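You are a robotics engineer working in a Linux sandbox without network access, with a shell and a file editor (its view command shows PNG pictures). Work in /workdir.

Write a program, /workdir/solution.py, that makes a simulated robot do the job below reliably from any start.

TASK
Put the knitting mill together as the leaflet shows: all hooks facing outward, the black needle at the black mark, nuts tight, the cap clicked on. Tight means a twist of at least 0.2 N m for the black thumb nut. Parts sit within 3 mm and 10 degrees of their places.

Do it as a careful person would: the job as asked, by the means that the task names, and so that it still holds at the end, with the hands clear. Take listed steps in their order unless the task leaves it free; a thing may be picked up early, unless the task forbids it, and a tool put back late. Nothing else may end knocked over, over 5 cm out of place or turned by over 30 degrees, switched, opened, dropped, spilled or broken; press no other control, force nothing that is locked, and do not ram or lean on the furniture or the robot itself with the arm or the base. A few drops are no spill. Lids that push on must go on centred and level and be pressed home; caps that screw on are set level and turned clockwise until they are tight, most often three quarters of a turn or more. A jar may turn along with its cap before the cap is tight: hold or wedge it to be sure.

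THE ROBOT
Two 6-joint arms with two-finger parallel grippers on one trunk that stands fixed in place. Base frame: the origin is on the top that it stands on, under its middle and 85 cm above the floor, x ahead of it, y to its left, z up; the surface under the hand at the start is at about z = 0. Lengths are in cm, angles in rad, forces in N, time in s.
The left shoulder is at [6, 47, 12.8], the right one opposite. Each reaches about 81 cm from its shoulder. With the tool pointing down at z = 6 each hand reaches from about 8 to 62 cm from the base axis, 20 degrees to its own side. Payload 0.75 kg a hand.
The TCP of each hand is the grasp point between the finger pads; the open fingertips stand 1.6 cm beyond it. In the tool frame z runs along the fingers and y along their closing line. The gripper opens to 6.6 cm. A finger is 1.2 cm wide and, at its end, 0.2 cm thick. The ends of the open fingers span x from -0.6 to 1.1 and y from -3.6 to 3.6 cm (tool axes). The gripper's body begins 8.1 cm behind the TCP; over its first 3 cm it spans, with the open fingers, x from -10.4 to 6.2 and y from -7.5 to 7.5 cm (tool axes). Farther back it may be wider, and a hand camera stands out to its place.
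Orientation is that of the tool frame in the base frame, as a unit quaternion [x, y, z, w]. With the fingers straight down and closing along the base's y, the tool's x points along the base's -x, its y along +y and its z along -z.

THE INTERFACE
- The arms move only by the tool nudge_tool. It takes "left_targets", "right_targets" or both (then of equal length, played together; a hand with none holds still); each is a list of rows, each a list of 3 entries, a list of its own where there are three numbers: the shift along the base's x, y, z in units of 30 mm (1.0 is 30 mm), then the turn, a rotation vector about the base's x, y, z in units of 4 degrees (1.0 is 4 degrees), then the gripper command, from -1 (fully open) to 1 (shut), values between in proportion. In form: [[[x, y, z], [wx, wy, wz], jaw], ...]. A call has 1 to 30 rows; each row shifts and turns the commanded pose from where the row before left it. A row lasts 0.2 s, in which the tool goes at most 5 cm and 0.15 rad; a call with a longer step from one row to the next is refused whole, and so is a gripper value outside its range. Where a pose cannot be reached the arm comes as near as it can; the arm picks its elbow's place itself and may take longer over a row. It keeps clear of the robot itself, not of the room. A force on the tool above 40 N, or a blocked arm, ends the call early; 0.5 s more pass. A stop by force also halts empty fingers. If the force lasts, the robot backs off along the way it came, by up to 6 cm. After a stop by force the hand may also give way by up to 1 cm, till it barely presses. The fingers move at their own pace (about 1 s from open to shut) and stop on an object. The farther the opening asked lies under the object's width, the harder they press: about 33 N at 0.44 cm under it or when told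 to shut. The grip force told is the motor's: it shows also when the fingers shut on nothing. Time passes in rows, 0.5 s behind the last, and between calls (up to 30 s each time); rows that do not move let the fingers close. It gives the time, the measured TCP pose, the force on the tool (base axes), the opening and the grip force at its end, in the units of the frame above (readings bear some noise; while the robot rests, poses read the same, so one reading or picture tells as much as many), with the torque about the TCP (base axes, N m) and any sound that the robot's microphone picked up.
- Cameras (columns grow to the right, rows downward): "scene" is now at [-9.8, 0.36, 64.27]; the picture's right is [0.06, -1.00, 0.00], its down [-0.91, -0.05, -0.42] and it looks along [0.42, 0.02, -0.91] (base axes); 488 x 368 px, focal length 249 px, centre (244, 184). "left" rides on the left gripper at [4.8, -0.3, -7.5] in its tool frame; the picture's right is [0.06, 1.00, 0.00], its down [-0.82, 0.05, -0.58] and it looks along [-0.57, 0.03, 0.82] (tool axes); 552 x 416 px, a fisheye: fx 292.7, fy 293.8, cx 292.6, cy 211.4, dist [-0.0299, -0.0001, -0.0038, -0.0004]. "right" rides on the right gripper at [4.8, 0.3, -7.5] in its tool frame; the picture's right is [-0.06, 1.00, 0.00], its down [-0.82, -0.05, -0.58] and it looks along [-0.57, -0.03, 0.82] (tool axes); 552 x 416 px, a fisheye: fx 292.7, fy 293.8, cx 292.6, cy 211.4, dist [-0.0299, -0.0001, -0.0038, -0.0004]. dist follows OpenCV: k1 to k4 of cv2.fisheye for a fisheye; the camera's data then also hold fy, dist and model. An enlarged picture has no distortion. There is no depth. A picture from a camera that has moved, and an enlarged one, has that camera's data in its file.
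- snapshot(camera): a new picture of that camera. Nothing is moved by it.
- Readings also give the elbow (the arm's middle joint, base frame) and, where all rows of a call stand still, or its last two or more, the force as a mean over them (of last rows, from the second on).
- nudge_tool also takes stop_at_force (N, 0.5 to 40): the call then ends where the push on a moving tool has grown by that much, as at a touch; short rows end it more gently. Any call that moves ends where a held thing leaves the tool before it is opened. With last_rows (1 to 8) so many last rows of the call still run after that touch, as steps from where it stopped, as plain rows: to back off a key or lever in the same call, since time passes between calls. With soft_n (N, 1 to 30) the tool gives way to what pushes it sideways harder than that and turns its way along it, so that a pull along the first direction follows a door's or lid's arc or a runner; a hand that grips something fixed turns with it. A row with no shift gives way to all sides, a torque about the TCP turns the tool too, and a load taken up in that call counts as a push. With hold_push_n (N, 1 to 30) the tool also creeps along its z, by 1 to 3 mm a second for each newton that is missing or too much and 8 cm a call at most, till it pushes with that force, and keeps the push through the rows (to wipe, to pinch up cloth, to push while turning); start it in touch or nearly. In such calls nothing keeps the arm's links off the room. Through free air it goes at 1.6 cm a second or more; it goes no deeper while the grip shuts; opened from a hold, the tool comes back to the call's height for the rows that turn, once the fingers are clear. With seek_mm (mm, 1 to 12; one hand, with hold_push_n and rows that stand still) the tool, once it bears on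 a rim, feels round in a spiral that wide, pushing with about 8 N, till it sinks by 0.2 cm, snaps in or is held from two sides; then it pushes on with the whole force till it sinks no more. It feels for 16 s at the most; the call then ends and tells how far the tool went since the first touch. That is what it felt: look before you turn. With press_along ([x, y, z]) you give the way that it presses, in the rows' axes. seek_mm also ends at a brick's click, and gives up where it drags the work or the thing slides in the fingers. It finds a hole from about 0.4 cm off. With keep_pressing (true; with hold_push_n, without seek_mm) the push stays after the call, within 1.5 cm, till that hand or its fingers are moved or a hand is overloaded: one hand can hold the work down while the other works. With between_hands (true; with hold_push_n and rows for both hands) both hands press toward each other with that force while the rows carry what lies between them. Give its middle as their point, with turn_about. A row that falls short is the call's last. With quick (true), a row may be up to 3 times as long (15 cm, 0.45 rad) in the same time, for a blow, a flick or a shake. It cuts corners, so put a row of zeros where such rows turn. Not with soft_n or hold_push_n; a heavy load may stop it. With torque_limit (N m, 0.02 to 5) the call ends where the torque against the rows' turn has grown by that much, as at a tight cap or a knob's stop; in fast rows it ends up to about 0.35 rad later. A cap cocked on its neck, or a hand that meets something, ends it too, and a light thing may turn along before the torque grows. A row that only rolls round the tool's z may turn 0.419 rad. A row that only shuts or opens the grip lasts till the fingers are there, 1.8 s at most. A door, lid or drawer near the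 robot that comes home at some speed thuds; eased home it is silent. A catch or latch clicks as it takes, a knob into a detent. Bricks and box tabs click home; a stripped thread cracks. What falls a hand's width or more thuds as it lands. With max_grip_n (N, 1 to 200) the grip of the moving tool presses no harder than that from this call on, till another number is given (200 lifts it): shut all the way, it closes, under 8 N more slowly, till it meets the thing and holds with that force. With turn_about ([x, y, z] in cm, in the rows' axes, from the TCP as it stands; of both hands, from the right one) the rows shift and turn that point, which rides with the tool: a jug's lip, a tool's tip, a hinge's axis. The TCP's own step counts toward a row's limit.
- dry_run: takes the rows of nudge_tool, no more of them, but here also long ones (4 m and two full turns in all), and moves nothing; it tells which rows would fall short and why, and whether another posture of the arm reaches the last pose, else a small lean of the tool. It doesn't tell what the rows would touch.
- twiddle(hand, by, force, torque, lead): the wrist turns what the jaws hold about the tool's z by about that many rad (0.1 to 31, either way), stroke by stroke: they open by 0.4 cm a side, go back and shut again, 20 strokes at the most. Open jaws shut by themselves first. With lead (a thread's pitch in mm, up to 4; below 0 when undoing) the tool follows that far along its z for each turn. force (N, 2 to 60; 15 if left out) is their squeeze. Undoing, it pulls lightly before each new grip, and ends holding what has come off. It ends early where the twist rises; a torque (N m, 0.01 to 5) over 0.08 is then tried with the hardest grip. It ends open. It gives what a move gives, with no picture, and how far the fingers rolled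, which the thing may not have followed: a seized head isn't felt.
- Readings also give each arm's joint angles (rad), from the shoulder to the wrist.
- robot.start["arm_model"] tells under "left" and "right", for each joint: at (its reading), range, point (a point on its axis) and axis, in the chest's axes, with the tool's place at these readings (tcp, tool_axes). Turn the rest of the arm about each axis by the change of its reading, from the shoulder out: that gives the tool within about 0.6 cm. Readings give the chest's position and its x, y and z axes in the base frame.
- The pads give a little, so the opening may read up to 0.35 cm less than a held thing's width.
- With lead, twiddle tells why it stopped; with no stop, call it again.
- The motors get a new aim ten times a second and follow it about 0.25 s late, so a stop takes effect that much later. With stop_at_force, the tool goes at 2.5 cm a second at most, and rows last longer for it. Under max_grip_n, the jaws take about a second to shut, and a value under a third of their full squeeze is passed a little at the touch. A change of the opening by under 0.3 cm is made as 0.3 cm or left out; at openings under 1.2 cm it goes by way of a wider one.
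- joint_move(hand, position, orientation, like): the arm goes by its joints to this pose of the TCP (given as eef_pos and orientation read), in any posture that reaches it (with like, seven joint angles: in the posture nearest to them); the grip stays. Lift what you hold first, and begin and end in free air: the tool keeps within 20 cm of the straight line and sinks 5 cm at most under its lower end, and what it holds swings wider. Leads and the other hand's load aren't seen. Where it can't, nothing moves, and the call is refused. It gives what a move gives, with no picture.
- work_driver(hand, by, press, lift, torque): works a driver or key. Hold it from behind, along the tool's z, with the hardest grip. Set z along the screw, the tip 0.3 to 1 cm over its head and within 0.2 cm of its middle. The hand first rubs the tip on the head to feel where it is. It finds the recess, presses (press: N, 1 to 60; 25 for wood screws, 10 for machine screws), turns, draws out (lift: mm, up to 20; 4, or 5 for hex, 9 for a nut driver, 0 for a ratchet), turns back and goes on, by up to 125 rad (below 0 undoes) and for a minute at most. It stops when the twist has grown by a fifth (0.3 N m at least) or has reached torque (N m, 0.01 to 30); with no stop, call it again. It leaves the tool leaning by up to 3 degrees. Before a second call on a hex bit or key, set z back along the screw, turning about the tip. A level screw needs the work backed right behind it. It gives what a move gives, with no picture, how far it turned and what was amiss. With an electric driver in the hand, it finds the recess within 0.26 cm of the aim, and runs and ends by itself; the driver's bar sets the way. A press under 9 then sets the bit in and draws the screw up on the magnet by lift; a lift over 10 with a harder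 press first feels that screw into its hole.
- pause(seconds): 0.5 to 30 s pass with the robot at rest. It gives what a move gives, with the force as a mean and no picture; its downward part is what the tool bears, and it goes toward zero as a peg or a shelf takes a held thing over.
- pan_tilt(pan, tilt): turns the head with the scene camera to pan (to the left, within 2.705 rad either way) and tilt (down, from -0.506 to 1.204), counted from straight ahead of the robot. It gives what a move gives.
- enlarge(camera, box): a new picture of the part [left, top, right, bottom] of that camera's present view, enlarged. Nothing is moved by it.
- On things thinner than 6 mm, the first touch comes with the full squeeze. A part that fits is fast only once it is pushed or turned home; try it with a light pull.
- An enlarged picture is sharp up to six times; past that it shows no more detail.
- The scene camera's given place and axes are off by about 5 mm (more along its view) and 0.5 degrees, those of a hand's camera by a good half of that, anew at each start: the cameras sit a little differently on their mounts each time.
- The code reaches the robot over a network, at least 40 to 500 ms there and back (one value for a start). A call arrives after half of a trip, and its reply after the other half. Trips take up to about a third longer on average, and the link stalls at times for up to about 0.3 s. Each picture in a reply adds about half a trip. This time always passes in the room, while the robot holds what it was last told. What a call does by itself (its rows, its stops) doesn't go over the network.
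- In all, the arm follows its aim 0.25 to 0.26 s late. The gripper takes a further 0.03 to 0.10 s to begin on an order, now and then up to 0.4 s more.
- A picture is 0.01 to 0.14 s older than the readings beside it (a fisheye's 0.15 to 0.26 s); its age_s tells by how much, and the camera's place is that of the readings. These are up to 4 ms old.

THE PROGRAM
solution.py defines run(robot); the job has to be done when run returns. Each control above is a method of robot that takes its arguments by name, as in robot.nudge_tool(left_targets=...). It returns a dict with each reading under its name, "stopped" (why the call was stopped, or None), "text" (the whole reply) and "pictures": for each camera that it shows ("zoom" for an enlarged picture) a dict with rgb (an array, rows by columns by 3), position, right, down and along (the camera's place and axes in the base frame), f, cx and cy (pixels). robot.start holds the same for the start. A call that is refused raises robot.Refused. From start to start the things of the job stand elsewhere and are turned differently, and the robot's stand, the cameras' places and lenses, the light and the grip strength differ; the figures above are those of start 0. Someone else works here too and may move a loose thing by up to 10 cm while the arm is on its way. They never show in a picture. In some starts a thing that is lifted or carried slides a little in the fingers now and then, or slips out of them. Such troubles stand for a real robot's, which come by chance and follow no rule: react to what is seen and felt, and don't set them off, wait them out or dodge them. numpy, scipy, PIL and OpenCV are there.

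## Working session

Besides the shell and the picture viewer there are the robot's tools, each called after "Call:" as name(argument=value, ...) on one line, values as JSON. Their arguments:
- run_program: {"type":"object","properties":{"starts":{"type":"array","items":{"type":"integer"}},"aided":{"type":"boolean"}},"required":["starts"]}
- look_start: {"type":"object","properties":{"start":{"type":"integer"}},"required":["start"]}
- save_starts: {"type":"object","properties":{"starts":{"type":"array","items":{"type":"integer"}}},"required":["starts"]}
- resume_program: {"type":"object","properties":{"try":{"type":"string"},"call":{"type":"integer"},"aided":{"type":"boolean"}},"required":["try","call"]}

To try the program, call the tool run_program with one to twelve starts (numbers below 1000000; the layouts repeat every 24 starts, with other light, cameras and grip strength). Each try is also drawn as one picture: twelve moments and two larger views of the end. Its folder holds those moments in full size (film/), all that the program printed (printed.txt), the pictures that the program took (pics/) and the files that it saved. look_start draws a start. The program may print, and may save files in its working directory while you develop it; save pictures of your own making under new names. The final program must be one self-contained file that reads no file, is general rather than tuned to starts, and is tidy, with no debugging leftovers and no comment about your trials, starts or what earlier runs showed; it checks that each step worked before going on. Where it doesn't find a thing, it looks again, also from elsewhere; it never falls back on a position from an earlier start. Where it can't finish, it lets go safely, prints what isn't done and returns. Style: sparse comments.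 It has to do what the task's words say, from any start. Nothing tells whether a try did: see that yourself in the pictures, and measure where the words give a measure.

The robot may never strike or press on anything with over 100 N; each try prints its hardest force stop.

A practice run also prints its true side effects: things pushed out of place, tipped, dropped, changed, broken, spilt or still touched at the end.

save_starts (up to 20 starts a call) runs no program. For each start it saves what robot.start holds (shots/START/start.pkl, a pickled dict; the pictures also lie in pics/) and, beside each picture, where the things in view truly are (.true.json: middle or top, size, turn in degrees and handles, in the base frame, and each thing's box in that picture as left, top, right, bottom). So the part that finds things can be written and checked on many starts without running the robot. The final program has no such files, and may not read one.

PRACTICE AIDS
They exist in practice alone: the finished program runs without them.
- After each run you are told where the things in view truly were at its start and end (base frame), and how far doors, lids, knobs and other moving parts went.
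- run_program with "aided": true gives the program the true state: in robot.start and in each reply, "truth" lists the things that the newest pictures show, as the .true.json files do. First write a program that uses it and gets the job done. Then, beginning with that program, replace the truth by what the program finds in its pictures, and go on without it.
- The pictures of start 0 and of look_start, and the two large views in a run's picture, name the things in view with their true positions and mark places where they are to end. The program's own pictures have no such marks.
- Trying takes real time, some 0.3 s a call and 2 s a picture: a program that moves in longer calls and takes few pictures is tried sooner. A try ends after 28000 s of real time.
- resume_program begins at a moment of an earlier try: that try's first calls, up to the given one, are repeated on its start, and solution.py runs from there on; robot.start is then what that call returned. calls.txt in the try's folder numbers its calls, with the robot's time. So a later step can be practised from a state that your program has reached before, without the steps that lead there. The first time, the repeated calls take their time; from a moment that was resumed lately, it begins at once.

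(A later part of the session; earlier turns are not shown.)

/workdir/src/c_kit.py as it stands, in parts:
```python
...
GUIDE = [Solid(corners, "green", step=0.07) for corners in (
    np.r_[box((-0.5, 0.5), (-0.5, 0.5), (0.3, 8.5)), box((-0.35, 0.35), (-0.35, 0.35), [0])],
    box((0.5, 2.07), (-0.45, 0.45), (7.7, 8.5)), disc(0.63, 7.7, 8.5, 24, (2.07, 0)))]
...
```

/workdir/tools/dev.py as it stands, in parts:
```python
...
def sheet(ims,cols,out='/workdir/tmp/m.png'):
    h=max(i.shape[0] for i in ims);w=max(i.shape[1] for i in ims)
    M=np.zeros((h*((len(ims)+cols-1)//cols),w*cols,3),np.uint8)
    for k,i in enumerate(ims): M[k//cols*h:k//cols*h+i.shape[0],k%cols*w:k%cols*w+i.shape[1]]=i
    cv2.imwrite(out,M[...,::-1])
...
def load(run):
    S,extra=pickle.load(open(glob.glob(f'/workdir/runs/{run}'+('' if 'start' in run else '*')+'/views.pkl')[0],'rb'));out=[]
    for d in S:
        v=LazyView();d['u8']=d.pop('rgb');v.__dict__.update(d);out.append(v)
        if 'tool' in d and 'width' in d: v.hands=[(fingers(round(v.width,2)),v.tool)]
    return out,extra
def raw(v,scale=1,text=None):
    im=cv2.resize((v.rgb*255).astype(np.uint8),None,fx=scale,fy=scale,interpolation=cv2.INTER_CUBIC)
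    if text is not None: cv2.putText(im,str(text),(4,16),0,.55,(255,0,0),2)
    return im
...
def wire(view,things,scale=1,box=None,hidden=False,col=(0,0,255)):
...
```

```bash
cd /workdir; cat src/b_vision.py; cat tools/dev.py exp/log.py exp/e22.py exp/e42.py tmp/q1.py tmp/sum.sh
```

```text
# ---------------------------------------------------------------- vision

# hue and its tolerance in degrees, the saturations where the colour begins and is sure, their change with hue
HUES = {"pink": (343, 22, 0.09, 0.15, 0), "red": (0, 14, 0.45, 0.62, 0), "orange": (22, 12, 0.5, 0.62, 0.02),
        "yellow": (48, 17, 0.37, 0.52, -0.02), "green": (108, 34, 0.17, 0.27, 0), "teal": (173, 19, 0.23, 0.36, 0),
        "wood": (32, 12, 0.15, 0.24, 0)}
GREY = np.array([0.93, 1.0, 1.065])  # the board's colour, to which each camera is balanced
BLOOM = 0.4  # pixels by which the brighter side spreads over an edge, per unit of contrast


def ramp(v, low, high):
    return np.clip((v - low) / (high - low), 0, 1)


def likeness(colour, rgb, around=0.62):
    """How much each pixel looks like the colour, from 0 to 1, amid things as bright as around."""
    h, s, v = np.moveaxis(cv2.cvtColor(rgb.astype(np.float32), cv2.COLOR_RGB2HSV), -1, 0)
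    if colour == "white":
        return ramp(v, 0.4, 0.65) * ramp(s, 0.3, 0.16)
    if colour == "pale":
        return ramp(v, 0.25, 0.4) * ramp(s, 0.32, 0.22) * ramp(rgb[..., 2] / (rgb[..., 0] + 0.01), 1.06, 0.98)
    if colour == "black":
        return ramp(v / around, 0.8, 0.56) * ramp(s * v, 0.16, 0.08)
    cool = (rgb[..., 1] - rgb[..., 0]) / (v + 0.03)
    if colour == "blue":
        return ramp(abs(h - 205), 34, 22) * ramp(cool, 0.09, 0.125) * ramp(v, 0.08, 0.18)
    if colour == "bluish":
        return ramp(abs(h - 195), 50, 38) * ramp(cool, 0.045, 0.075) * ramp(v, 0.08, 0.18)
    hue, width, faint, sure, slope = HUES[colour]
    off = wrap(h - hue, 360)
    s = s - slope * off * (ramp(v, 0.95, 0.82) if colour == "orange" else 1)  # overexposed orange turns yellowish
    return ramp(abs(off), 1.3 * width, 0.8 * width) * ramp(s, faint, sure) * ramp(v, 0.08, 0.18)


class View:
    def __init__(self, picture, gain=1.0):
        self.rgb = np.minimum(np.asarray(picture["rgb"]) / 255 * gain, 1).astype(np.float32)
        axes = np.array([picture["right"], picture["down"], picture["along"]], float).T
        self.T = pose(picture["position"], Rotation.from_matrix(axes).as_matrix())
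        self.f = np.array([picture["f"], picture.get("fy", picture["f"])], float)
        self.c = np.array([picture["cx"], picture["cy"]], float) - 0.5
        self.dist = picture["dist"] if picture.get("model") == "fisheye" else None
        self.size = np.array(self.rgb.shape[1::-1])
        self.hands = []

    def stretch(self, angle):
        return 1 + sum(k * angle ** (2 * i + 2) for i, k in enumerate(self.dist))

    def project(self, P):
        Q = put(inv(self.T), P)
        if self.dist is None:
            return Q[..., :2] / np.maximum(Q[..., 2:], 1e-3) * self.f + self.c
        angle = np.minimum(np.arccos(np.clip(unit(Q)[..., 2:], -1, 1)), 1.5)
        return unit(Q[..., :2]) * angle * self.stretch(angle) * self.f + self.c

    def rays(self, uv):
        m = (np.asarray(uv, float) - self.c) / self.f
        if self.dist is None:
            d = np.concatenate([m, np.ones_like(m[..., :1])], -1)
        else:
            angle = r = np.linalg.norm(m, axis=-1, keepdims=True)
            for _ in range(6):
                angle = r / self.stretch(angle)
            d = np.concatenate([unit(m) * np.sin(angle), np.cos(angle)], -1)
        return unit(d @ self.T[:3, :3].T)

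    def on_plane(self, uv, z):
        d = self.rays(uv)
        return self.T[:3, 3] + d * (z - self.T[2, 3]) / np.minimum(d[..., 2:], -1e-3)

    def shows(self, uv, margin=3):
        inside = ((uv > margin) & (uv < self.size - 1 - margin)).all(-1)
        if self.dist is not None:
            inside &= np.linalg.norm((uv - self.c) / self.f, axis=-1) < 0.93
        return inside

    def box(self, P, zoom):
        """The part of the picture that holds the points, for an enlargement by zoom at most."""
        uv = self.project(np.atleast_2d(P))
        half = np.clip(0.6 * np.ptp(uv, axis=0).max() + 6, self.size / zoom / 2, self.size / 2)
        middle = np.clip((uv.min(0) + uv.max(0)) / 2, half, self.size - half)
        return np.r_[middle - half, middle + half].round().astype(int).tolist()

    def clear(self, P, things):
        """Which points are in the picture and not hidden."""
        rays = P - self.T[:3, 3]
        depth = cast(self.hands + things, self.T[:3, 3], unit(rays))[0]
        return self.shows(self.project(P)) & (depth > np.linalg.norm(rays, axis=1) - 0.1)

    def scale(self, P):
        """Pixels to the cm at a point."""
        return self.f[0] / norm(P - self.T[:3, 3])

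    def mask(self, colour):
        rgb = cv2.GaussianBlur(self.rgb, (0, 0), 0.7)
        if colour == "white":
            return ramp(rgb.min(2) / np.percentile(rgb.min(2), 99.5), 0.74, 0.88) * likeness(colour, rgb)
        if colour != "black":
            return likeness(colour, rgb)
        grey = ramp(np.ptp(rgb, axis=2) / (rgb.max(2) + 0.02), 0.36, 0.26) * (rgb.min(2) < 0.8)
        reach = 2.5 * self.f[0] / self.T[2, 3]
        weight = grey * rgb.max(2) ** 2 + 1e-3
        around = ndimage.uniform_filter(weight * rgb.max(2), 2 * reach) / ndimage.uniform_filter(weight, 2 * reach)
        return likeness(colour, rgb, np.maximum(around, 0.3))

    def sample(self, uv):
        uv = uv.astype(np.float32)
        return cv2.remap(self.rgb, uv[..., 0], uv[..., 1], cv2.INTER_CUBIC,
                         borderMode=cv2.BORDER_REPLICATE).clip(0, 1)


class Solid:
    """A convex body less some convex holes, with points strewn along its edges."""

    def __init__(self, corners, colour, holes=(), step=0.15, traced=True):
        self.corners = corners = np.asarray(corners, float)
        self.colour, self.holes, self.traced = colour, holes, traced
        hull = ConvexHull(corners)
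        self.planes = np.unique(hull.equations.round(5), axis=0)
        self.middle = (corners.min(0) + corners.max(0)) / 2
        self.radius = np.linalg.norm(corners - self.middle, axis=1).max()
        rows = []
        for i, others in enumerate(hull.neighbors):
            for k, j in enumerate(others):
                n, m = hull.equations[i, :3], hull.equations[j, :3]
                if j > i and n @ m < 0.9999:
                    a, b = corners[np.delete(hull.simplices[i], k)]
                    count = max(1, round(norm(b - a) / step))
                    rows += [(a + (b - a) * (t + 0.5) / count, (b - a) / count, n, m)
                             for t in range(count)]
        self.edges = np.array(rows)
        rims = [h.edges[abs(self.depth(h.edges[:, 0])) < 2e-3] for h in holes if h.traced]
        self.rims = np.concatenate(rims) if rims else self.edges[:0]

    def depth(self, P):
        return -(P @ self.planes[:, :3].T + self.planes[:, 3]).max(-1)

    def inset(self, P):
        """How far points lie within the outline, seen from above."""
        sides = self.planes[abs(self.planes[:, 2]) < 0.01]
        return -(P @ sides[:, :3].T + sides[:, 3]).max(-1)

    def span(self, eye, rays):
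        slope = rays @ self.planes[:, :3].T
        slope[abs(slope) < 1e-9] = 1e-9
        t = -(self.planes[:, :3] @ eye + self.planes[:, 3]) / slope
        return np.where(slope < 0, t, -1e9).max(1), np.where(slope > 0, t, 1e9).min(1)

    def hit(self, eye, rays):
        enter, leave = self.span(eye, rays)
        colours = np.full(len(rays), self.colour, object)
        for hole in self.holes:
            a, b = hole.span(eye, rays)
            through = (a < enter + 0.01) & (b > enter) & (b > a)
            enter = np.where(through, b, enter)
            colours[through] = hole.colour
        return np.where((enter < leave - 0.01) & (enter > 0), enter, np.inf), colours

    def outline(self, eye, creases=False):
        to_eye = eye - self.edges[:, 0]
        front = (self.edges[:, 2:] * to_eye[:, None]).sum(-1) > 0
        sharp = creases & front[:, 0] & ((self.edges[:, 2] * self.edges[:, 3]).sum(1) < 0.8)
        return np.concatenate([self.edges[sharp | (front[:, 0] != front[:, 1])], self.rims])[:, :2]


def cast(things, eye, rays):
    """Distance and colour of what each ray meets first among (solids, pose) pairs."""
    depth = np.full(len(rays), np.inf)
    colours = np.full(len(rays), "", object)
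    for solids, T in things:
        e, d = put(inv(T), eye), rays @ T[:3, :3]
        for solid in solids:
            v = solid.middle - e
            near = np.flatnonzero(v @ v - (d @ v) ** 2 < solid.radius ** 2)
            if len(near):
                t, c = solid.hit(e, d[near])
                first = t < depth[near]
                depth[near[first]], colours[near[first]] = t[first], c[first]
    return depth, colours


def contour(view, shape, T, others):
    """Outline points of the shape that the view should show, with the colours beside them."""
    eye = view.T[:3, 3]
    parts = [(s.outline(put(inv(T), eye)), s.colour) for s in shape if s.traced]
    edges = np.concatenate([e for e, _ in parts])
    own = np.concatenate([np.full(len(e), c, object) for e, c in parts])
    P, run = put(T, edges[:, 0]), edges[:, 1] @ T[:3, :3].T
    uv = view.project(P)
    length = np.linalg.norm(view.project(P + run) - uv, axis=1)
    keep = view.shows(uv) & (np.diff(np.floor(np.cumsum(length) / 2.5), prepend=0) > 0)
    local, P, run, own = edges[keep, 0], P[keep], run[keep], own[keep]
    distance = np.linalg.norm(P - eye, axis=1)
    ray = unit(P - eye)
    side = unit(np.cross(ray, run)) * 1.3 / view.f[0]
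    depth, colours = cast([(shape, T)] + list(others), eye,
                          unit(np.concatenate([ray, ray + side, ray - side])))
    (_, plus, minus), depth = colours.reshape(3, -1), depth.reshape(3, -1)
    keep = (depth[0] > distance - 0.12) & ((plus == own) != (minus == own))
    keep &= np.where(plus == own, depth[2], depth[1]) > distance - 0.5
    side[plus == own] *= -1
    uv = view.project(P)
    tangent = unit(view.project(P + 0.1 * run) - uv)
    normal = tangent[:, ::-1] * [1, -1]
    normal *= np.sign(((view.project(P + side * distance[:, None]) - uv) * normal).sum(1))[:, None]
    beyond = np.where(plus == own, minus, plus)
    return local[keep], uv[keep], normal[keep], own[keep], beyond[keep]


def find_edges(view, uv, normal, own, beyond, reach):
    """The best colour edge along each normal: its offset in pixels, weight and contrast."""
    steps = np.arange(-reach - 2.5, reach + 2.6, 0.5)
    line = uv[:, None] + normal[:, None] * steps[:, None]
    aside = normal[:, None, ::-1] * [1, -1]
    rgb = sum(view.sample(line + k * aside) for k in (-0.8, 0, 0.8)) / 3
    slope = np.linalg.norm(ndimage.gaussian_filter1d(rgb, 1.3, 1, order=1), axis=2)
    like = np.zeros(slope.shape)
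    for colour in set(own):
        like[own == colour] = likeness(colour, rgb[own == colour], rgb[own == colour].max((1, 2))[:, None] + 0.01)
    dark = beyond == "hole"
    light = rgb[dark].mean(2)
    like[dark] = ramp(light / (light.max(1, keepdims=True) + 1e-3), 0.45, 0.9)
    behind = np.zeros(slope.shape)
    for colour in set(beyond) & set(HUES):
        rows = (beyond == colour) & np.isin(own, ("blue", "black"))
        if rows.any():
            behind[rows] = -likeness(colour, rgb[rows])
    cool = ramp((rgb[..., 2] - rgb[..., 0]) / (rgb.max(2) + 0.03), 0, 0.16)
    cool[(own != "blue") | (beyond == "")] = 0
    fall = np.max([np.maximum(a[:, 1:-9] - a[:, 9:-1], a[:, 3:-7] - a[:, 7:-3]) for a in (like, behind, cool)], 0)
    left, mid, right = slope[:, 4:-6], slope[:, 5:-5], slope[:, 6:-4]
    weight = ramp(fall, 0.1, 0.5) * ramp(mid, 0.008, 0.03) * ((mid >= left) & (mid > right))
    best = (weight * np.sqrt(mid) * np.exp(-(steps[5:-5] / reach) ** 2)).argmax(1)
    light = np.log(rgb.mean(2) + 0.05)
    a, b, c, w, contrast = (v[np.arange(len(uv)), best]
                            for v in (left, mid, right, weight, light[:, 1:-9] - light[:, 9:-1]))
    return steps[5:-5][best] + 0.25 * (a - c) / np.minimum(a - 2 * b + c, -1e-6), w, contrast


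def align(view, shape, T, others, reach=0.3):
    """The level shift that lays a shape's edges on the strongest in a view, and how far it stands out."""
    edges = np.concatenate([s.outline(put(inv(T), view.T[:3, 3]), True) for s in shape])
    P, run = put(T, edges[:, 0]), edges[:, 1] @ T[:3, :3].T
    clear = view.clear(P, [(shape, T)] + others)
    if clear.mean() < 0.25:
        return np.zeros(3), 0.0
    P, run, width = P[clear], run[clear], 0.025 * view.scale(P[0])
    normal = unit(view.project(P + 0.1 * run) - view.project(P))[:, ::-1] * [width, -width]
    steps = np.arange(-reach, reach + 0.01, 0.02)
    shifts = np.array([(x, y, 0) for x in steps for y in steps])
    uv = view.project(P + shifts[:, None])
    light = np.log(cv2.GaussianBlur(view.rgb, (0, 0), width) + 0.1)
    a, b = (cv2.remap(light, *np.moveaxis(np.float32(uv + k * normal), -1, 0), cv2.INTER_LINEAR) for k in (1, -1))
    score = np.sqrt(np.linalg.norm(a - b, axis=2)).mean(1)
    best = (score * np.exp(-(shifts ** 2).sum(1) / (1.4 * reach) ** 2)).argmax()
    return shifts[best], float(score[best] / np.median(score))


def spread(shift, turn, axes=None, pivot=(0, 0, 0)):
    """Information matrix of a pose known to these cm and degrees along the axes, at a point off its origin."""
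    sigma = np.r_[np.ones(3) * shift, np.ones(3) * turn * DEG]
    B = np.kron(np.eye(2), np.eye(3) if axes is None else axes[:3, :3])
    lever = np.eye(6)
    lever[:3, 3:] = np.cross(np.eye(3), pivot).T
    return lever.T @ B @ np.diag(sigma ** -2.0) @ B.T @ lever


class Fit:
    """The pose that lays a shape's outline on the edges in some views."""

    def __init__(self, views, shape, guess, prior, others=(), reaches=(7, 4, 2.5, 2), start=None):
        self.T = guess if start is None else start
        self.info, self.share, self.count, self.bloom = np.zeros((6, 6)), 0.0, 0.0, BLOOM
        for reach in reaches:
            found = []
            for view in views:
                local, uv, normal, own, beyond = contour(view, shape, self.T, view.hands + list(others))
                if len(uv):
                    offset, weight, contrast = find_edges(view, uv, normal, own, beyond, reach)
                    found.append((view, local, uv + normal * offset[:, None], normal, weight, contrast))
            if not found:
                return
            self.settle(found, guess, prior, reach)
        self.found = found  #D

    def settle(self, found, guess, prior, reach):
        weight, contrast = (np.concatenate([f[k] for f in found]) for k in (4, 5))
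        for scale in np.maximum(reach * np.array([1.0, 0.6, 0.4, 0.3]), 0.7):
            J, miss = [], []
            for view, local, target, normal, _, _ in found:
                P = put(self.T, local)
                uv = view.project(P)
                g = np.stack([((view.project(P + 1e-3 * e) - uv) * normal).sum(1) for e in (X, Y, Z)], 1)
                J.append(1e3 * np.c_[g, np.cross(P - self.T[:3, 3], g)])
                miss.append(((target - uv) * normal).sum(1))
< truncated lines 296-330 >
...contour(view,s,T,view.hands+things[:i]+things[i+1:])
        for u in (uv+.5)*scale-.5: cv2.circle(im,tuple(np.round(u*16).astype(int)),10,(0,0,255),-1,cv2.LINE_AA,4)
    if box is not None: im=im[int(box[1]*scale):int(box[3]*scale),int(box[0]*scale):int(box[2]*scale)]
    return im
def sheet(ims,cols,out='/workdir/tmp/m.png'):
    h=max(i.shape[0] for i in ims);w=max(i.shape[1] for i in ims)
    M=np.zeros((h*((len(ims)+cols-1)//cols),w*cols,3),np.uint8)
    for k,i in enumerate(ims): M[k//cols*h:k//cols*h+i.shape[0],k%cols*w:k%cols*w+i.shape[1]]=i
    cv2.imwrite(out,M[...,::-1])
def ortho(view,z,xr,yr,res=40):
    xx,yy=np.meshgrid(np.arange(xr[1],xr[0],-1/res),np.arange(yr[1],yr[0],-1/res),indexing='ij')
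    im=(view.sample(view.project(np.stack([xx,yy,0*xx+z],-1)))*255).astype(np.uint8)
    for x in range(int(np.ceil(xr[0])),int(xr[1])+1):
        for y in range(int(np.ceil(yr[0])),int(yr[1])+1):
            cv2.circle(im,(int((yr[1]-y)*res),int((xr[1]-x)*res)),1,(0,0,255),-1)
    return im
def allsolids(shape): return [x for s in shape for x in [s]+list(s.holes)]
def refine(build,par,obs,fixed=(),rounds=3,reach=3,sig=0.3,quiet=False):
    """obs: list of dict(views,T,prior,others); build(par)->shape"""
    names=[k for k in par if k not in fixed];par=dict(par);par0=dict(par)
    for it in range(rounds):
        shape=build(par);S=allsolids(shape);C=np.concatenate([s.corners for s in S])
        dC=np.array([(np.concatenate([s.corners for s in allsolids(build({**par,k:par[k]+1e-3}))])-C)/1e-3 for k in names])
        PP=[];DD=[];o0=0
        for s in S:
            n=len(s.corners)
            for P,run in s.edges[:,:2]:
                v=s.corners-P;t=v@unit(run);on=np.linalg.norm(v-t[:,None]*unit(run),axis=1)<1e-4
                i=np.where(on&(t<0),t,-1e9).argmax();j=np.where(on&(t>0),t,1e9).argmin();w=-t[i]/(t[j]-t[i])
                PP.append(P);DD.append((1-w)*dC[:,o0+i]+w*dC[:,o0+j])
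            o0+=n
        from scipy.spatial import cKDTree
        tree=cKDTree(PP);DD=np.array(DD);n=len(names)+1
        H=np.diag([sig**-2]*(n-1)+[1.]);g=np.r_[[(par0[k]-par[k])/sig**2 for k in names],0];e2=0;ws=0
        for o in obs:
            o.setdefault('T0',o['T'])
            f=Fit(o['views'],shape,o['T0'],o['prior'],o.get('others',()),reaches=(reach+2,reach,reach),start=o['T']);o['T']=f.T;o['fit']=f
            if not hasattr(f,'found'): continue
            J=[];M=[];W=[]
            for view,local,target,normal,w,con in f.found:
                P=put(f.T,local);uv=view.project(P)
                G=1e3*np.stack([((view.project(P+1e-3*e)-uv)*normal).sum(1) for e in np.eye(3)],1)
                D=DD[tree.query(local)[1]]@f.T[:3,:3].T
                J.append(np.c_[np.einsum('nkj,nj->nk',D,G),con,G,np.cross(P-f.T[:3,3],G)]);m=((target-uv)*normal).sum(1)
                M.append(m);W.append(w/(1+(m/(reach/2.5))**2)**2)
            J=np.concatenate(J);M=np.concatenate(M);W=np.concatenate(W)
            A=J.T@(J*W[:,None]);b=J.T@(M*W);A[n:,n:]+=o['prior'];b[n:]+=o['prior']@gap(f.T,o['T0'])
            K=A[:n,n:]@np.linalg.inv(A[n:,n:]);H+=A[:n,:n]-K@A[n:,:n];g+=b[:n]-K@b[n:];e2+=W@M**2;ws+=W.sum()
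        d=np.linalg.solve(H,g)
        for k,x in zip(names,d): par[k]+=x
        if not quiet: print('round',it,'rms %.3f'%np.sqrt(e2/ws),'bias px %.2f'%d[-1],'step %.3f'%abs(d[:-1]).max())
    sd=np.sqrt(np.diag(np.linalg.inv(H)))
    print(', '.join('%s=%.3f(%.0f)'%(k,par[k],1000*s) for k,s in zip(names,sd)))
    return par
class LazyView(View):
    def __init__(s): pass
    def __getattr__(s,k):
        if k=='rgb':
            s.rgb=s.u8.astype(np.float32)/255;return s.rgb
        raise AttributeError(k)
def load(run):
    S,extra=pickle.load(open(glob.glob(f'/workdir/runs/{run}'+('' if 'start' in run else '*')+'/views.pkl')[0],'rb'));out=[]
    for d in S:
        v=LazyView();d['u8']=d.pop('rgb');v.__dict__.update(d);out.append(v)
        if 'tool' in d and 'width' in d: v.hands=[(fingers(round(v.width,2)),v.tool)]
    return out,extra
def raw(v,scale=1,text=None):
    im=cv2.resize((v.rgb*255).astype(np.uint8),None,fx=scale,fy=scale,interpolation=cv2.INTER_CUBIC)
    if text is not None: cv2.putText(im,str(text),(4,16),0,.55,(255,0,0),2)
    return im
class Par(dict): __getattr__=dict.__getitem__
def wire(view,things,scale=1,box=None,hidden=False,col=(0,0,255)):
    im=cv2.resize((view.rgb*255).clip(0,255).astype(np.uint8),None,fx=scale,fy=scale,interpolation=cv2.INTER_CUBIC)
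    eye=view.T[:3,3]
    for shape,T in things:
        for s in shape:
            e=put(inv(T),eye);fr=(s.edges[:,2:]*(e-s.edges[:,0])[:,None]).sum(-1)>0
            sharp=(s.edges[:,2]*s.edges[:,3]).sum(1)<.8
            P=put(T,np.concatenate([s.edges[(fr[:,0]!=fr[:,1])|(sharp&fr.any(1))][:,0],s.rims[:,0]]))
            d,_=cast(things,eye,unit(P-eye));ok=(d>np.linalg.norm(P-eye,axis=1)-.1)|hidden
            uv=view.project(P[ok]);uv=uv[view.shows(uv,0)]
            for u in (uv+.5)*scale-.5: cv2.circle(im,tuple(np.round(u*16).astype(int)),12,col,-1,cv2.LINE_AA,4)
    if box is not None: im=im[int(box[1]*scale):int(box[3]*scale),int(box[0]*scale):int(box[2]*scale)]
    return im
def triang(pairs):
    A=np.zeros((3,3));b=np.zeros(3)
    for v,uv in pairs:
        d=v.rays(np.array(uv,float));M=np.eye(3)-np.outer(d,d);A+=M;b+=M@v.T[:3,3]
    P=np.linalg.solve(A,b)
    return P,[round(norm(v.project(P)-uv),1) for v,uv in pairs]
def crop(v,P,half,size=360,text=None,things=None):
    u=v.project(np.array(P,float));r=half*v.f[0]/norm(v.T[:3,3]-P);s=size/(2*r)
    im=wire(v,things or [],s)
    M=np.array([[1,0,-(u[0]+.5-r)*s],[0,1,-(u[1]+.5-r)*s]]);im=cv2.warpAffine(im,M.round(),(size,size))
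    if text is not None: cv2.putText(im,str(text),(4,16),0,.55,(255,0,0),2)
    return im
def uncrop(v,P,half,size,xy):
    u=v.project(np.array(P,float));r=half*v.f[0]/norm(v.T[:3,3]-P);s=size/(2*r)
    o=np.round(-(u+.5-r)*s);return (np.array(xy)-o+.5)/s-.5
def sens(build,par,names):
    from scipy.spatial import cKDTree
    shape=build(par);S=allsolids(shape);C=np.concatenate([s.corners for s in S])
    dC=np.array([(np.concatenate([s.corners for s in allsolids(build({**par,k:par[k]+1e-3}))])-C)/1e-3 for k in names])
    PP=[];DD=[];o0=0
    for s in S:
        for P,run in s.edges[:,:2]:
            v=s.corners-P;t=v@unit(run);on=np.linalg.norm(v-t[:,None]*unit(run),axis=1)<1e-4
            i=np.where(on&(t<0),t,-1e9).argmax();j=np.where(on&(t>0),t,1e9).argmin();w=-t[i]/(t[j]-t[i])
            PP.append(P);DD.append((1-w)*dC[:,o0+i]+w*dC[:,o0+j])
        o0+=len(s.corners)
    return shape,cKDTree(PP),np.array(DD)
def refine_fixed(build,par,views,sig={},rounds=(12,8,5,3,2),others=lambda v:[]):
    """build(par,view)->shape in the views' frame"""
    names=[k for k in par if sig.get(k,.3)>0];par=dict(par);par0=dict(par);sg=np.array([sig.get(k,.3) for k in names])
    for reach in rounds:
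        J=[];M=[];W=[]
        for v in views:
            shape,tree,DD=sens(lambda p:build(Par(p),v),par,names)
            P,uv,normal,own,beyond=contour(v,shape,np.eye(4),others(v))
            if not len(uv): continue
            m,w,con=find_edges(v,uv,normal,own,beyond,reach)
            G=1e3*np.stack([((v.project(P+1e-3*e)-uv)*normal).sum(1) for e in np.eye(3)],1)
            J.append(np.c_[np.einsum('nkj,nj->nk',DD[tree.query(P)[1]],G),con*(v.dist is None),con*(v.dist is not None)]);M.append(m);W.append(w)
        J,M,W=map(np.concatenate,(J,M,W));d=np.zeros(J.shape[1])
        for sc in (reach,reach/2,reach/3):
            w=W/(1+((M-J@d)/sc)**2)**2
            H=J.T@(J*w[:,None])+np.diag(np.r_[sg**-2,4,4]);d=np.linalg.solve(H,J.T@(M*w)+np.r_[[par0[k]-par[k] for k in names]/sg**2,0,0])
        for k,x in zip(names,d): par[k]+=x
        print('reach',reach,'share %.2f'%(w.sum()/len(w)),'rms %.2f'%np.sqrt(w@(M-J@d)**2/w.sum()),'bloom',d[-2:])
    print(', '.join('%s=%.3f(%.0f)'%(k,par[k],1000*s) for k,s in zip(names,np.sqrt(np.diag(np.linalg.inv(H))))))
    return par
import pickle, time
np.set_printoptions(precision=2, suppress=True, linewidth=200)
SAVED=[];LAGLOG=[];LOG=[]
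def say(*a):
    LOG.append(' '.join(str(x) for x in a))
def keep(v,tag,a=None,**k):
    if a is not None: k.update(side=a.side,width=a.width)
    d=dict(v.__dict__);d['rgb']=(v.rgb*255).round().astype(np.uint8);d['hands']=[];d.pop('fingers',0);d['tag']=tag;d.update(k);SAVED.append(d);say('   [%d %s]'%(len(SAVED)-1,tag));return v
def dump(extra=None):
    pickle.dump((SAVED,extra),open('views.pkl','wb'));pickle.dump(LAGLOG,open('lag.pkl','wb'));open('log.txt','w').write('\n'.join(LOG)+'\n')
MM=np.r_[[10]*3,[57.3]*3]
def rel(A,Bt):
    D=inv(A)@Bt;return (np.r_[D[:3,3],rotvec(D[:3,:3])]*MM).round(1)
def wrel(A,Bt): return (gap(A,Bt)*MM).round(1)
def sounds(a): return [l[:90] for l in a.reply['text'].split('\n')[0:] if not l.startswith(('left_','right_','chest','head pan','left joints','right joints','t:','stops so far')) and l.strip() and l not in QUIET]
QUIET=set();MOUTH=False
def brief(r): return ' / '.join(l for l in r['text'].split('\n') if not any(l.startswith(k) for k in ('left_','right_','chest','head pan','left joints','right joints')))
TRUTH={}
class Spy:
    def __init__(s,r): s.r=r;s.n=0;s.t=0
    def __getattr__(s,k):
        f=getattr(s.r,k)
        if k in('start','Refused'): return f
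        def g(**a):
            r=f(**a);s.n+=1;s.t=r.get('t',s.t)
            if r.get('truth'):
                TRUTH['now']=r['truth']
            return r
        return g
def truth(name,near=None):
    L=TRUTH.get('now',[]);L=L.get('things',[]) if isinstance(L,dict) else L
    L=[t for t in L if name in t['name']]
    if near is not None: L=sorted(L,key=lambda t:norm(np.array(t['centre'][:2])-near[:2]))[:1]
    return [{k:v for k,v in t.items() if k not in('box',)} for t in L]
def guarded(body,ck=None):
    def run(robot):
        robot=Spy(robot);B=restore(ck,robot) if ck else Fitter(robot)
        try: body(B,robot)
        except Exception:
            import traceback;say(traceback.format_exc());print(traceback.format_exc()[-600:])
        finally: dump(dict(mill=B.mill))
    return run

def table():
    G=globals();T={}
    for k,v in list(G.items()):
        if isinstance(v,Part):
            T['part '+k]=v
            for i,g in enumerate(v.grasps): T.setdefault('grasp %s %d'%(k,i),g)
    for k in ('MILL','RACK','BLOCK'): T[k]=G[k]
    for i,s in enumerate(SEATS): T['seat %d'%i]=s
    return T
def checkpoint(B,k):
    ids={id(v):n for n,v in table().items()};ids[id(B.robot)]='robot'
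    class P(pickle.Pickler):
        def persistent_id(s,o): return ids.get(id(o)) or ('class '+o.__name__ if isinstance(o,type) and globals().get(o.__name__) is o else None)
    wide,B.wide=B.wide,None;d=dict(wide.__dict__);d['rgb']=(wide.rgb*255).astype(np.uint8)
    for a in B.arms: a.whole.rgb=None;a.reply={k:v for k,v in a.reply.items() if k!='pictures'}
    P(open('ck%d.pkl'%B.robot.n,'wb')).dump((B.__dict__,d));B.wide=wide
    say('# ck seat',k,'call',B.robot.n)
def restore(path,robot):
    T=table();T['robot']=robot
    class U(pickle.Unpickler):
        def persistent_load(s,n): return globals()[n[6:]] if n.startswith('class ') else T[n]
    st,d=U(open(path,'rb')).load();B=Fitter.__new__(Fitter);B.__dict__.update({'tried':[],**st})
    B.wide=View.__new__(View);B.wide.__dict__.update(d);B.wide.rgb=d['rgb'].astype(np.float32)/255
    robot.n=int(path.split('ck')[-1][:-4]);return B
def body(B,robot):
    B.prepare()
    B.assemble()
    say('DONE',len(B.open_seats()),B.clicked(),'t',robot.t,'calls',robot.n)
    B.scene();B.scene(B.mill[:3,3]+4*Z,4)
run=guarded(body)
FULL=[[35.02, 37.02, 28.59], [39.29, 45.57, 28.28]]
WANT=[];DROPS={};RNG=[None]
TRAVEL=Fitter.travel;OPENS=Fitter.open_seats
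def dropping(self,arm,end,load=None,but=None):
    if load is not None and self.plan is not None and DROPS.get(self.plan.piece.part.name):
        part=self.plan.piece.part;rng=RNG[0];xy,tip=DROPS[part.name].pop(0)
        pts=self.obstacles(self.plan.piece);body=np.concatenate([s.corners for s in fingers(arm.width+.6)+PALM])
        for i in range(400):
            R=self.plan.piece.T[:3,:3] if part is GREEN else np.eye(3)
            P=pose(R=rot(Z*rng.uniform(0,6.3))@rot(tip*DEG*(X if rng.random()<.8 else Y))@R)
            P=moved(P,np.r_[xy,0]-put(P,part.middle)*[1,1,0]);P=raised(P,(3.2 if part is GREEN else 1.2)-put(P,part.corners)[:,2].min())
            T=P@inv(self.held)
            for up in np.arange(0,8,.3):
                Q=put(raised(T,up),body)
                if (Q[:,2]-self.ground(Q)).min()>.5 and room(raised(T,up),arm.width+.6,pts)>.4: break
            T=raised(T,up)
            if up<1+i/40 and arm.reaches(T,raised(T,4)) and arm.aloft(T,22) is not None: break
        TRAVEL(self,arm,raised(T,3),load,but);arm.go(T,speed=1.0,free=False,still=2);say('== DROP',part.name,xy,tip,up,put(arm.true()@self.held,part.middle))
        arm.grip(min(OPEN,arm.width+1.0));arm.go(raised(T,3),speed=1.0,free=False);arm.grip(0)
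        if part is GREEN: WANT[:]=SEATS[-2:]
        raise Trouble('dropped')
    return TRAVEL(self,arm,end,load,but)
Fitter.travel=dropping
Fitter.open_seats=lambda self:[s for s in OPENS(self) if s in WANT]
def body(B,robot):
    B.prepare()
    if min(norm(np.subtract(robot.start['left_eef_pos'],f)) for f in FULL)<.05: WANT[:]=SEATS
    else:
        rng=RNG[0]=np.random.default_rng(int(abs(robot.start['left_eef_pos'][0])*100));WANT[:]=SEATS[-1:]
        C=put(B.board[1],B.board[0][0].corners);near,far=C[:,0].min()+.6,C[:,0].max()-.6
        DROPS[GREEN.name]=[(put(B.mill,[rng.uniform(-2,4),rng.uniform(9.5,11.5),0])[:2],0)]
        DROPS[ORANGE.name]=[[((near-rng.uniform(0,.6),rng.uniform(15,28)),0),((3,rng.uniform(16,28)),60),((20,20),60),((near-1.5,rng.uniform(15,28)),50),((far+rng.uniform(0,.6),-20),0),((3,rng.uniform(16,28)),60)][rng.integers(6)]]
    B.assemble()
    say('DONE',len(B.open_seats()),B.clicked(),'t',robot.t,'calls',robot.n)
    B.scene();B.scene(B.mill[:3,3]+4*Z,4)
run=guarded(body)
import json,glob,time
from PIL import Image
exec(open('tools/dev.py').read())
exec(open('exp/log.py').read())
def say(*a): print(*a)
def keep(v,*a,**k): return v
def pic(f):
    d=json.load(open(f[:-4]+'.json'));d['rgb']=np.array(Image.open(f).convert('RGB'));return d
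class R:
    n=0
    def __init__(s,files=()): s.files=list(files)
    def dry_run(s,**k): return dict(text='')
    def snapshot(s,**k): return {'pictures':{'scene':pic(s.files.pop(0))}}
    def enlarge(s,**k): return {'pictures':{'zoom':pic(s.files.pop(0))}}
def cks(run): return sorted(glob.glob(f'runs/{run}/ck*.pkl'),key=lambda f:int(f.split('ck')[-1][:-4]))
#!/bin/bash
cd /workdir; python3 tmp/stat.py $1 | sed -E 's/ [0-9]+:1( |$)/ /g; s/ [0-9]+:1( |$)/ /g; s/ [0-9]+:1( |$)/ /g'
for d in runs/$1_start*; do echo "--- $d $(grep twist $d/log.txt | awk '{printf $2" "}') $(grep HEARD $d/log.txt | awk '{printf $2" "}') $(grep DONE $d/log.txt)"; grep -E '^!!|Error' $d/log.txt | cut -c1-150 | head -${2:-8}; done
```

```bash
cd /workdir; grep -n -A60 '^== 20 ' runs/055_start20/printed.txt | cut -c1-220 | head -90; grep -n "green" runs/055_start20/printed.txt | head -20
```

```text
10:<run_path>.Trouble: the green yarn guide could not be fitted
```

```bash
cd /workdir; grep -n -A90 '^== 19 ' runs/055_start20/log.txt | cut -c1-200 | head -130
```

```text
549:== 19 green yarn guide left cost 6.27 t 1156.8 call 655 staged yaw/lean [(-74, 13), (89, 15)]
550-  inspect 0.95 0.70 0.99 [ 0.7 -0.3 -1.   0.1  0.3 -0.4]
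551-    sink 0.9 [[1.3, -0.1, 9.0]] [ 0.1 -0.  -0.2]
552-    sink 0.0 [[-0.1, -0.2, 0.8]] [-0.2 -0.  -0.1]
553-  at grasp [ 0.8  0.5 -0.1  0.1 -0.1  0.1]
554-  width 0.77 [ 1.   0.8 -0.3  0.1 -0.1  0. ]
555-   [56 wide]
556-   mill 0.00 n 0 [0. 0. 0. 0. 0. 0.]
557-  in hand 0.73 0.69 [-0.5  0.4 -0.   0.3  0.2 -0.1] slid 0.73 [-0.5  0.4 -0.   0.3  0.2 -0.2] width 0.77
558-    sink 0.5 [[-1.0, 0.2, 5.2]] [ 0.1  0.2 -0. ]
559-    sink 0.0 [[-0.6, 0.3, -0.5]] [ 0.1 -0.1 -0.1]
560-    sink 0.0 [[1.2, -1.6, -1.3]] [ 0.1 -0.1 -0.1]
561-    sink 0.0 [[0.2, -0.1, -2.7]] [0.1 0.1 0.3]
562-    sink 0.0 [[0.3, 0.2, -2.1]] [-0.  -0.  -0.3]
563-   lower 0.10 [ 0.5 -0.1  1.5 -0.  -0.1  0.1] [-1.7, 1.7, -8.2] []
564-   lower -0.20 [-0.1 -0.9 -0.8 -0.1 -0.3  0. ] [2.5, -3.9, 13.7] []
565-# ck seat 19 call 676
566:== 19 green yarn guide left cost 1.94 t 1222.6 call 676  yaw/lean [(179, 50), (124, 40)]
567-  inspect 0.97 0.73 0.98 [ 1.1  0.1 -1.2 -2.7  0.3 -0.1]
568-    sink 0.9 [[-1.2, 0.4, 9.4]] [ 0.3 -0.2 -0.2]
569-    sink 0.0 [[-0.1, -0.2, 0.5]] [-0.1 -0.1 -0.1]
570-  at grasp [ 0.  -0.6  0.5 -0.6  0.1 -0.2]
571-  width 0.88 [-0.3  0.2 -0.2 -0.4  0.3 -0.2]
572-   [57 wide]
573-   mill 0.57 n 149 [ 0.6  0.8 -0.6  0.7 -0.6  0.3]
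574-  in hand 0.54 0.26 [-0.5  0.3 -0.1 -0.1  0.3 -0.3] slid 0.66 [ 0.2 23.9  2.6 16.1 -0.2  0.1] width 0.88
575-   landmark 2.25 [-0.4 -0.4  0. ]
576-   [58 landmark]
577-    sink 0.5 [[-0.7, -1.2, 2.6]] [-0.2  0.   0.5]
578-    sink 0.0 [[-1.1, -0.8, 0.0]] [-0.2  0.1 -0.3]
579-    sink 0.0 [[0.2, 0.3, -0.9]] [-0.  -0.   0.2]
580-   lower 1.75 [-1.   0.1 17.9 -0.1  0.   0.2] [1.5, -1.8, 6.2] []
581-   lower 0.65 [-0.1 -0.9  7.6 -0.2  0.2  0.1] [1.1, -2.8, 5.8] []
582-   lower 0.00 [ 0.1 -0.   1.  -0.2  0.1  0. ] [2.1, -2.0, 6.0] []
583-   lower -0.30 [ 0.1 -0.7 -2.2 -0.2  0.2  0. ] [1.0, -1.9, 5.7] []
584-   margin [0.04, 0.07, -0.03]
585-  check 0.09 0.01 0.23 [ 0.1 -0.1  8.5  0.6  0.4  0.2]
586-!! the green yarn guide is not on its seat t 1270.6 call 699 [[], []]
587-# ck seat 19 call 699
588-   [59 scene]
589-   [60 scene]
590-  track 0.66 [ 0.  -0.1 -0.   0.  -0.   0. ]
591-   [61 scene]
592-  review blue needle 0.63 0.61 [-0.4  0.2 -0.3 -0.4 -0.6  0.1]
593-  review blue needle 0.89 0.85 [-0.4 -0.2 -0.3 -0.1 -0.9 -0.2]
594-  review black needle 0.95 0.39 [-0.4 -0.3 -0.2  0.4 -0.7 -0.5]
595-  review blue needle 0.93 0.75 [-0.6  0.6 -0.4  0.7 -0.9  0.3]
596-  review blue needle 0.92 0.65 [-0.4 -0.1 -0.3 -0.3 -0.7  0.1]
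597-  review blue needle 0.76 0.58 [-0.7  0.3 -0.4 -0.3 -1.2  0.2]
598-  review blue needle 0.80 0.65 [-0.7 -0.3 -0.4 -0.1 -1.3 -0.3]
599-  review blue needle 0.89 0.70 [-0.4  0.1 -0.2  0.3 -0.7 -0.1]
600-  review blue needle 0.89 0.77 [-0.4 -0.3 -0.2 -0.2 -0.5  0.4]
601-  review blue needle 0.67 0.66 [-0.3  0.6 -0.3 -0.3 -0.6  0.1]
602-  review blue needle 0.48 0.51 [-0.2  0.1 -0.1  0.2 -0.3 -0.2]
603-  review blue needle 0.60 0.67 [-0.1 -0.2 -0.   0.1 -0.1 -0.6]
604-  review yellow gear ring 0.47 0.32 [ 0.4 -0.8  0.2  0.5  0.1  0. ]
605-  review teal clamp ring 0.60 0.63 [ 2.   0.4  0.4 -0.  -0.7  0.6]
606-  review white crank wheel 0.98 0.81 [ 0.1 -0.3 -0.3  0.  -0.2  0.3]
607-  review red cap 0.71 0.83 [0.1 0.1 0.1 0.2 0.  0. ]
608-  review orange row counter 0.67 0.72 [ 0.1  0.4  0.2 -0.2 -0.5  0. ]
609-  review green yarn guide 0.00 0.00 [0. 0. 0. 0. 0. 0.]
610-  review black thumb nut 0.75 0.69 [-0.5 -1.1 -0.2  0.   0.  -0.3]
611-  review black thumb nut 0.86 0.71 [ 0.8  0.9  0.6 -0.3  0.2 -0.3]
612-   [62 scene]
613-  rack 0.71 [ 10.8 -22.3] 
614-   [63 scene]
615-  rack 0.68 [10.51 24.05] 
616-   [64 scene]
617-  spot green yarn guide 0.74 [27.94  6.66  3.17]
618-green yarn guide [266.9  98.8  34.2  -9.4  98.5 -86.6]
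619-# ck seat 19 call 710
620-!! no grip is found for the green yarn guide t 1286.0 call 710 [[], []]
621-# ck seat 19 call 710
622-   [65 scene]
623-   [66 scene]
624-  track 0.66 [-0.  0. -0.  0. -0.  0.]
625-   [67 scene]
626-  review blue needle 0.64 0.57 [-0.3  0.2 -0.2 -0.5 -0.4  0.1]
627-  review blue needle 0.89 0.85 [-0.4 -0.2 -0.3 -0.1 -0.9 -0.3]
628-  review black needle 0.95 0.40 [-0.4 -0.2 -0.2  0.5 -0.7 -0.6]
629-  review blue needle 0.93 0.74 [-0.6  0.6 -0.4  0.7 -0.9  0.4]
630-  review blue needle 0.92 0.65 [-0.4 -0.1 -0.2 -0.3 -0.7  0.1]
631-  review blue needle 0.76 0.58 [-0.7  0.3 -0.4 -0.3 -1.3  0.1]
632-  review blue needle 0.79 0.66 [-0.7 -0.3 -0.4 -0.1 -1.3 -0.3]
633-  review blue needle 0.90 0.69 [-0.4 -0.  -0.2  0.1 -0.7 -0.2]
634-  review blue needle 0.86 0.76 [-0.4 -0.2 -0.2 -0.1 -0.5  0.5]
635-  review blue needle 0.67 0.66 [-0.3  0.6 -0.3 -0.3 -0.6  0.1]
636-  review blue needle 0.49 0.52 [-0.2  0.1 -0.1  0.2 -0.4 -0.2]
637-  review blue needle 0.60 0.68 [-0.1 -0.2 -0.   0.1 -0.1 -0.6]
638-  review yellow gear ring 0.46 0.30 [ 0.4 -0.7  0.1  0.5  0.1 -0. ]
639-  review teal clamp ring 0.60 0.63 [ 2.1  0.4  0.2  0.1 -0.6  0.6]
640-  review white crank wheel 0.98 0.81 [-0.  -0.4 -0.3 -0.1 -0.1  0.4]
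641-  review red cap 0.70 0.82 [0.1 0.2 0.1 0.2 0.  0. ]
642-  review orange row counter 0.67 0.72 [ 0.1  0.4  0.2 -0.1 -0.5  0. ]
643-  review black thumb nut 0.75 0.69 [-0.5 -1.1 -0.2  0.   0.1 -0.3]
644-  review black thumb nut 0.86 0.71 [ 0.7  0.8  0.6 -0.4  0.2 -0.3]
645-   [68 scene]
646-  rack 0.71 [ 10.8 -22.3] 
647-   [69 scene]
648-  rack 0.67 [10.51 24.05] 
649-   [70 scene]
650-  spot green yarn guide 0.73 [27.94  6.67  3.17]
651-green yarn guide [266.9  98.9  34.2  -9.4  98.5 -86.5]
652-# ck seat 19 call 716
653-!! no grip is found for the green yarn guide t 1286.0 call 716 [[], []]
654-# ck seat 19 call 716
655-   [71 scene]
656-   [72 scene]
```

```bash
cd /workdir; cat > tmp/r1.py <<'E'
exec(open('tools/dev.py').read())
V,ex=load('055_start20')
ims=[raw(V[56],1.3,56),raw(V[57],1.3,57),wire(V[58],[(GUIDE,V[58].T0)],1.3),raw(V[64],1.3,64)]
sheet(ims,2)
E
python3 tmp/r1.py
```

```text
(no output)
```

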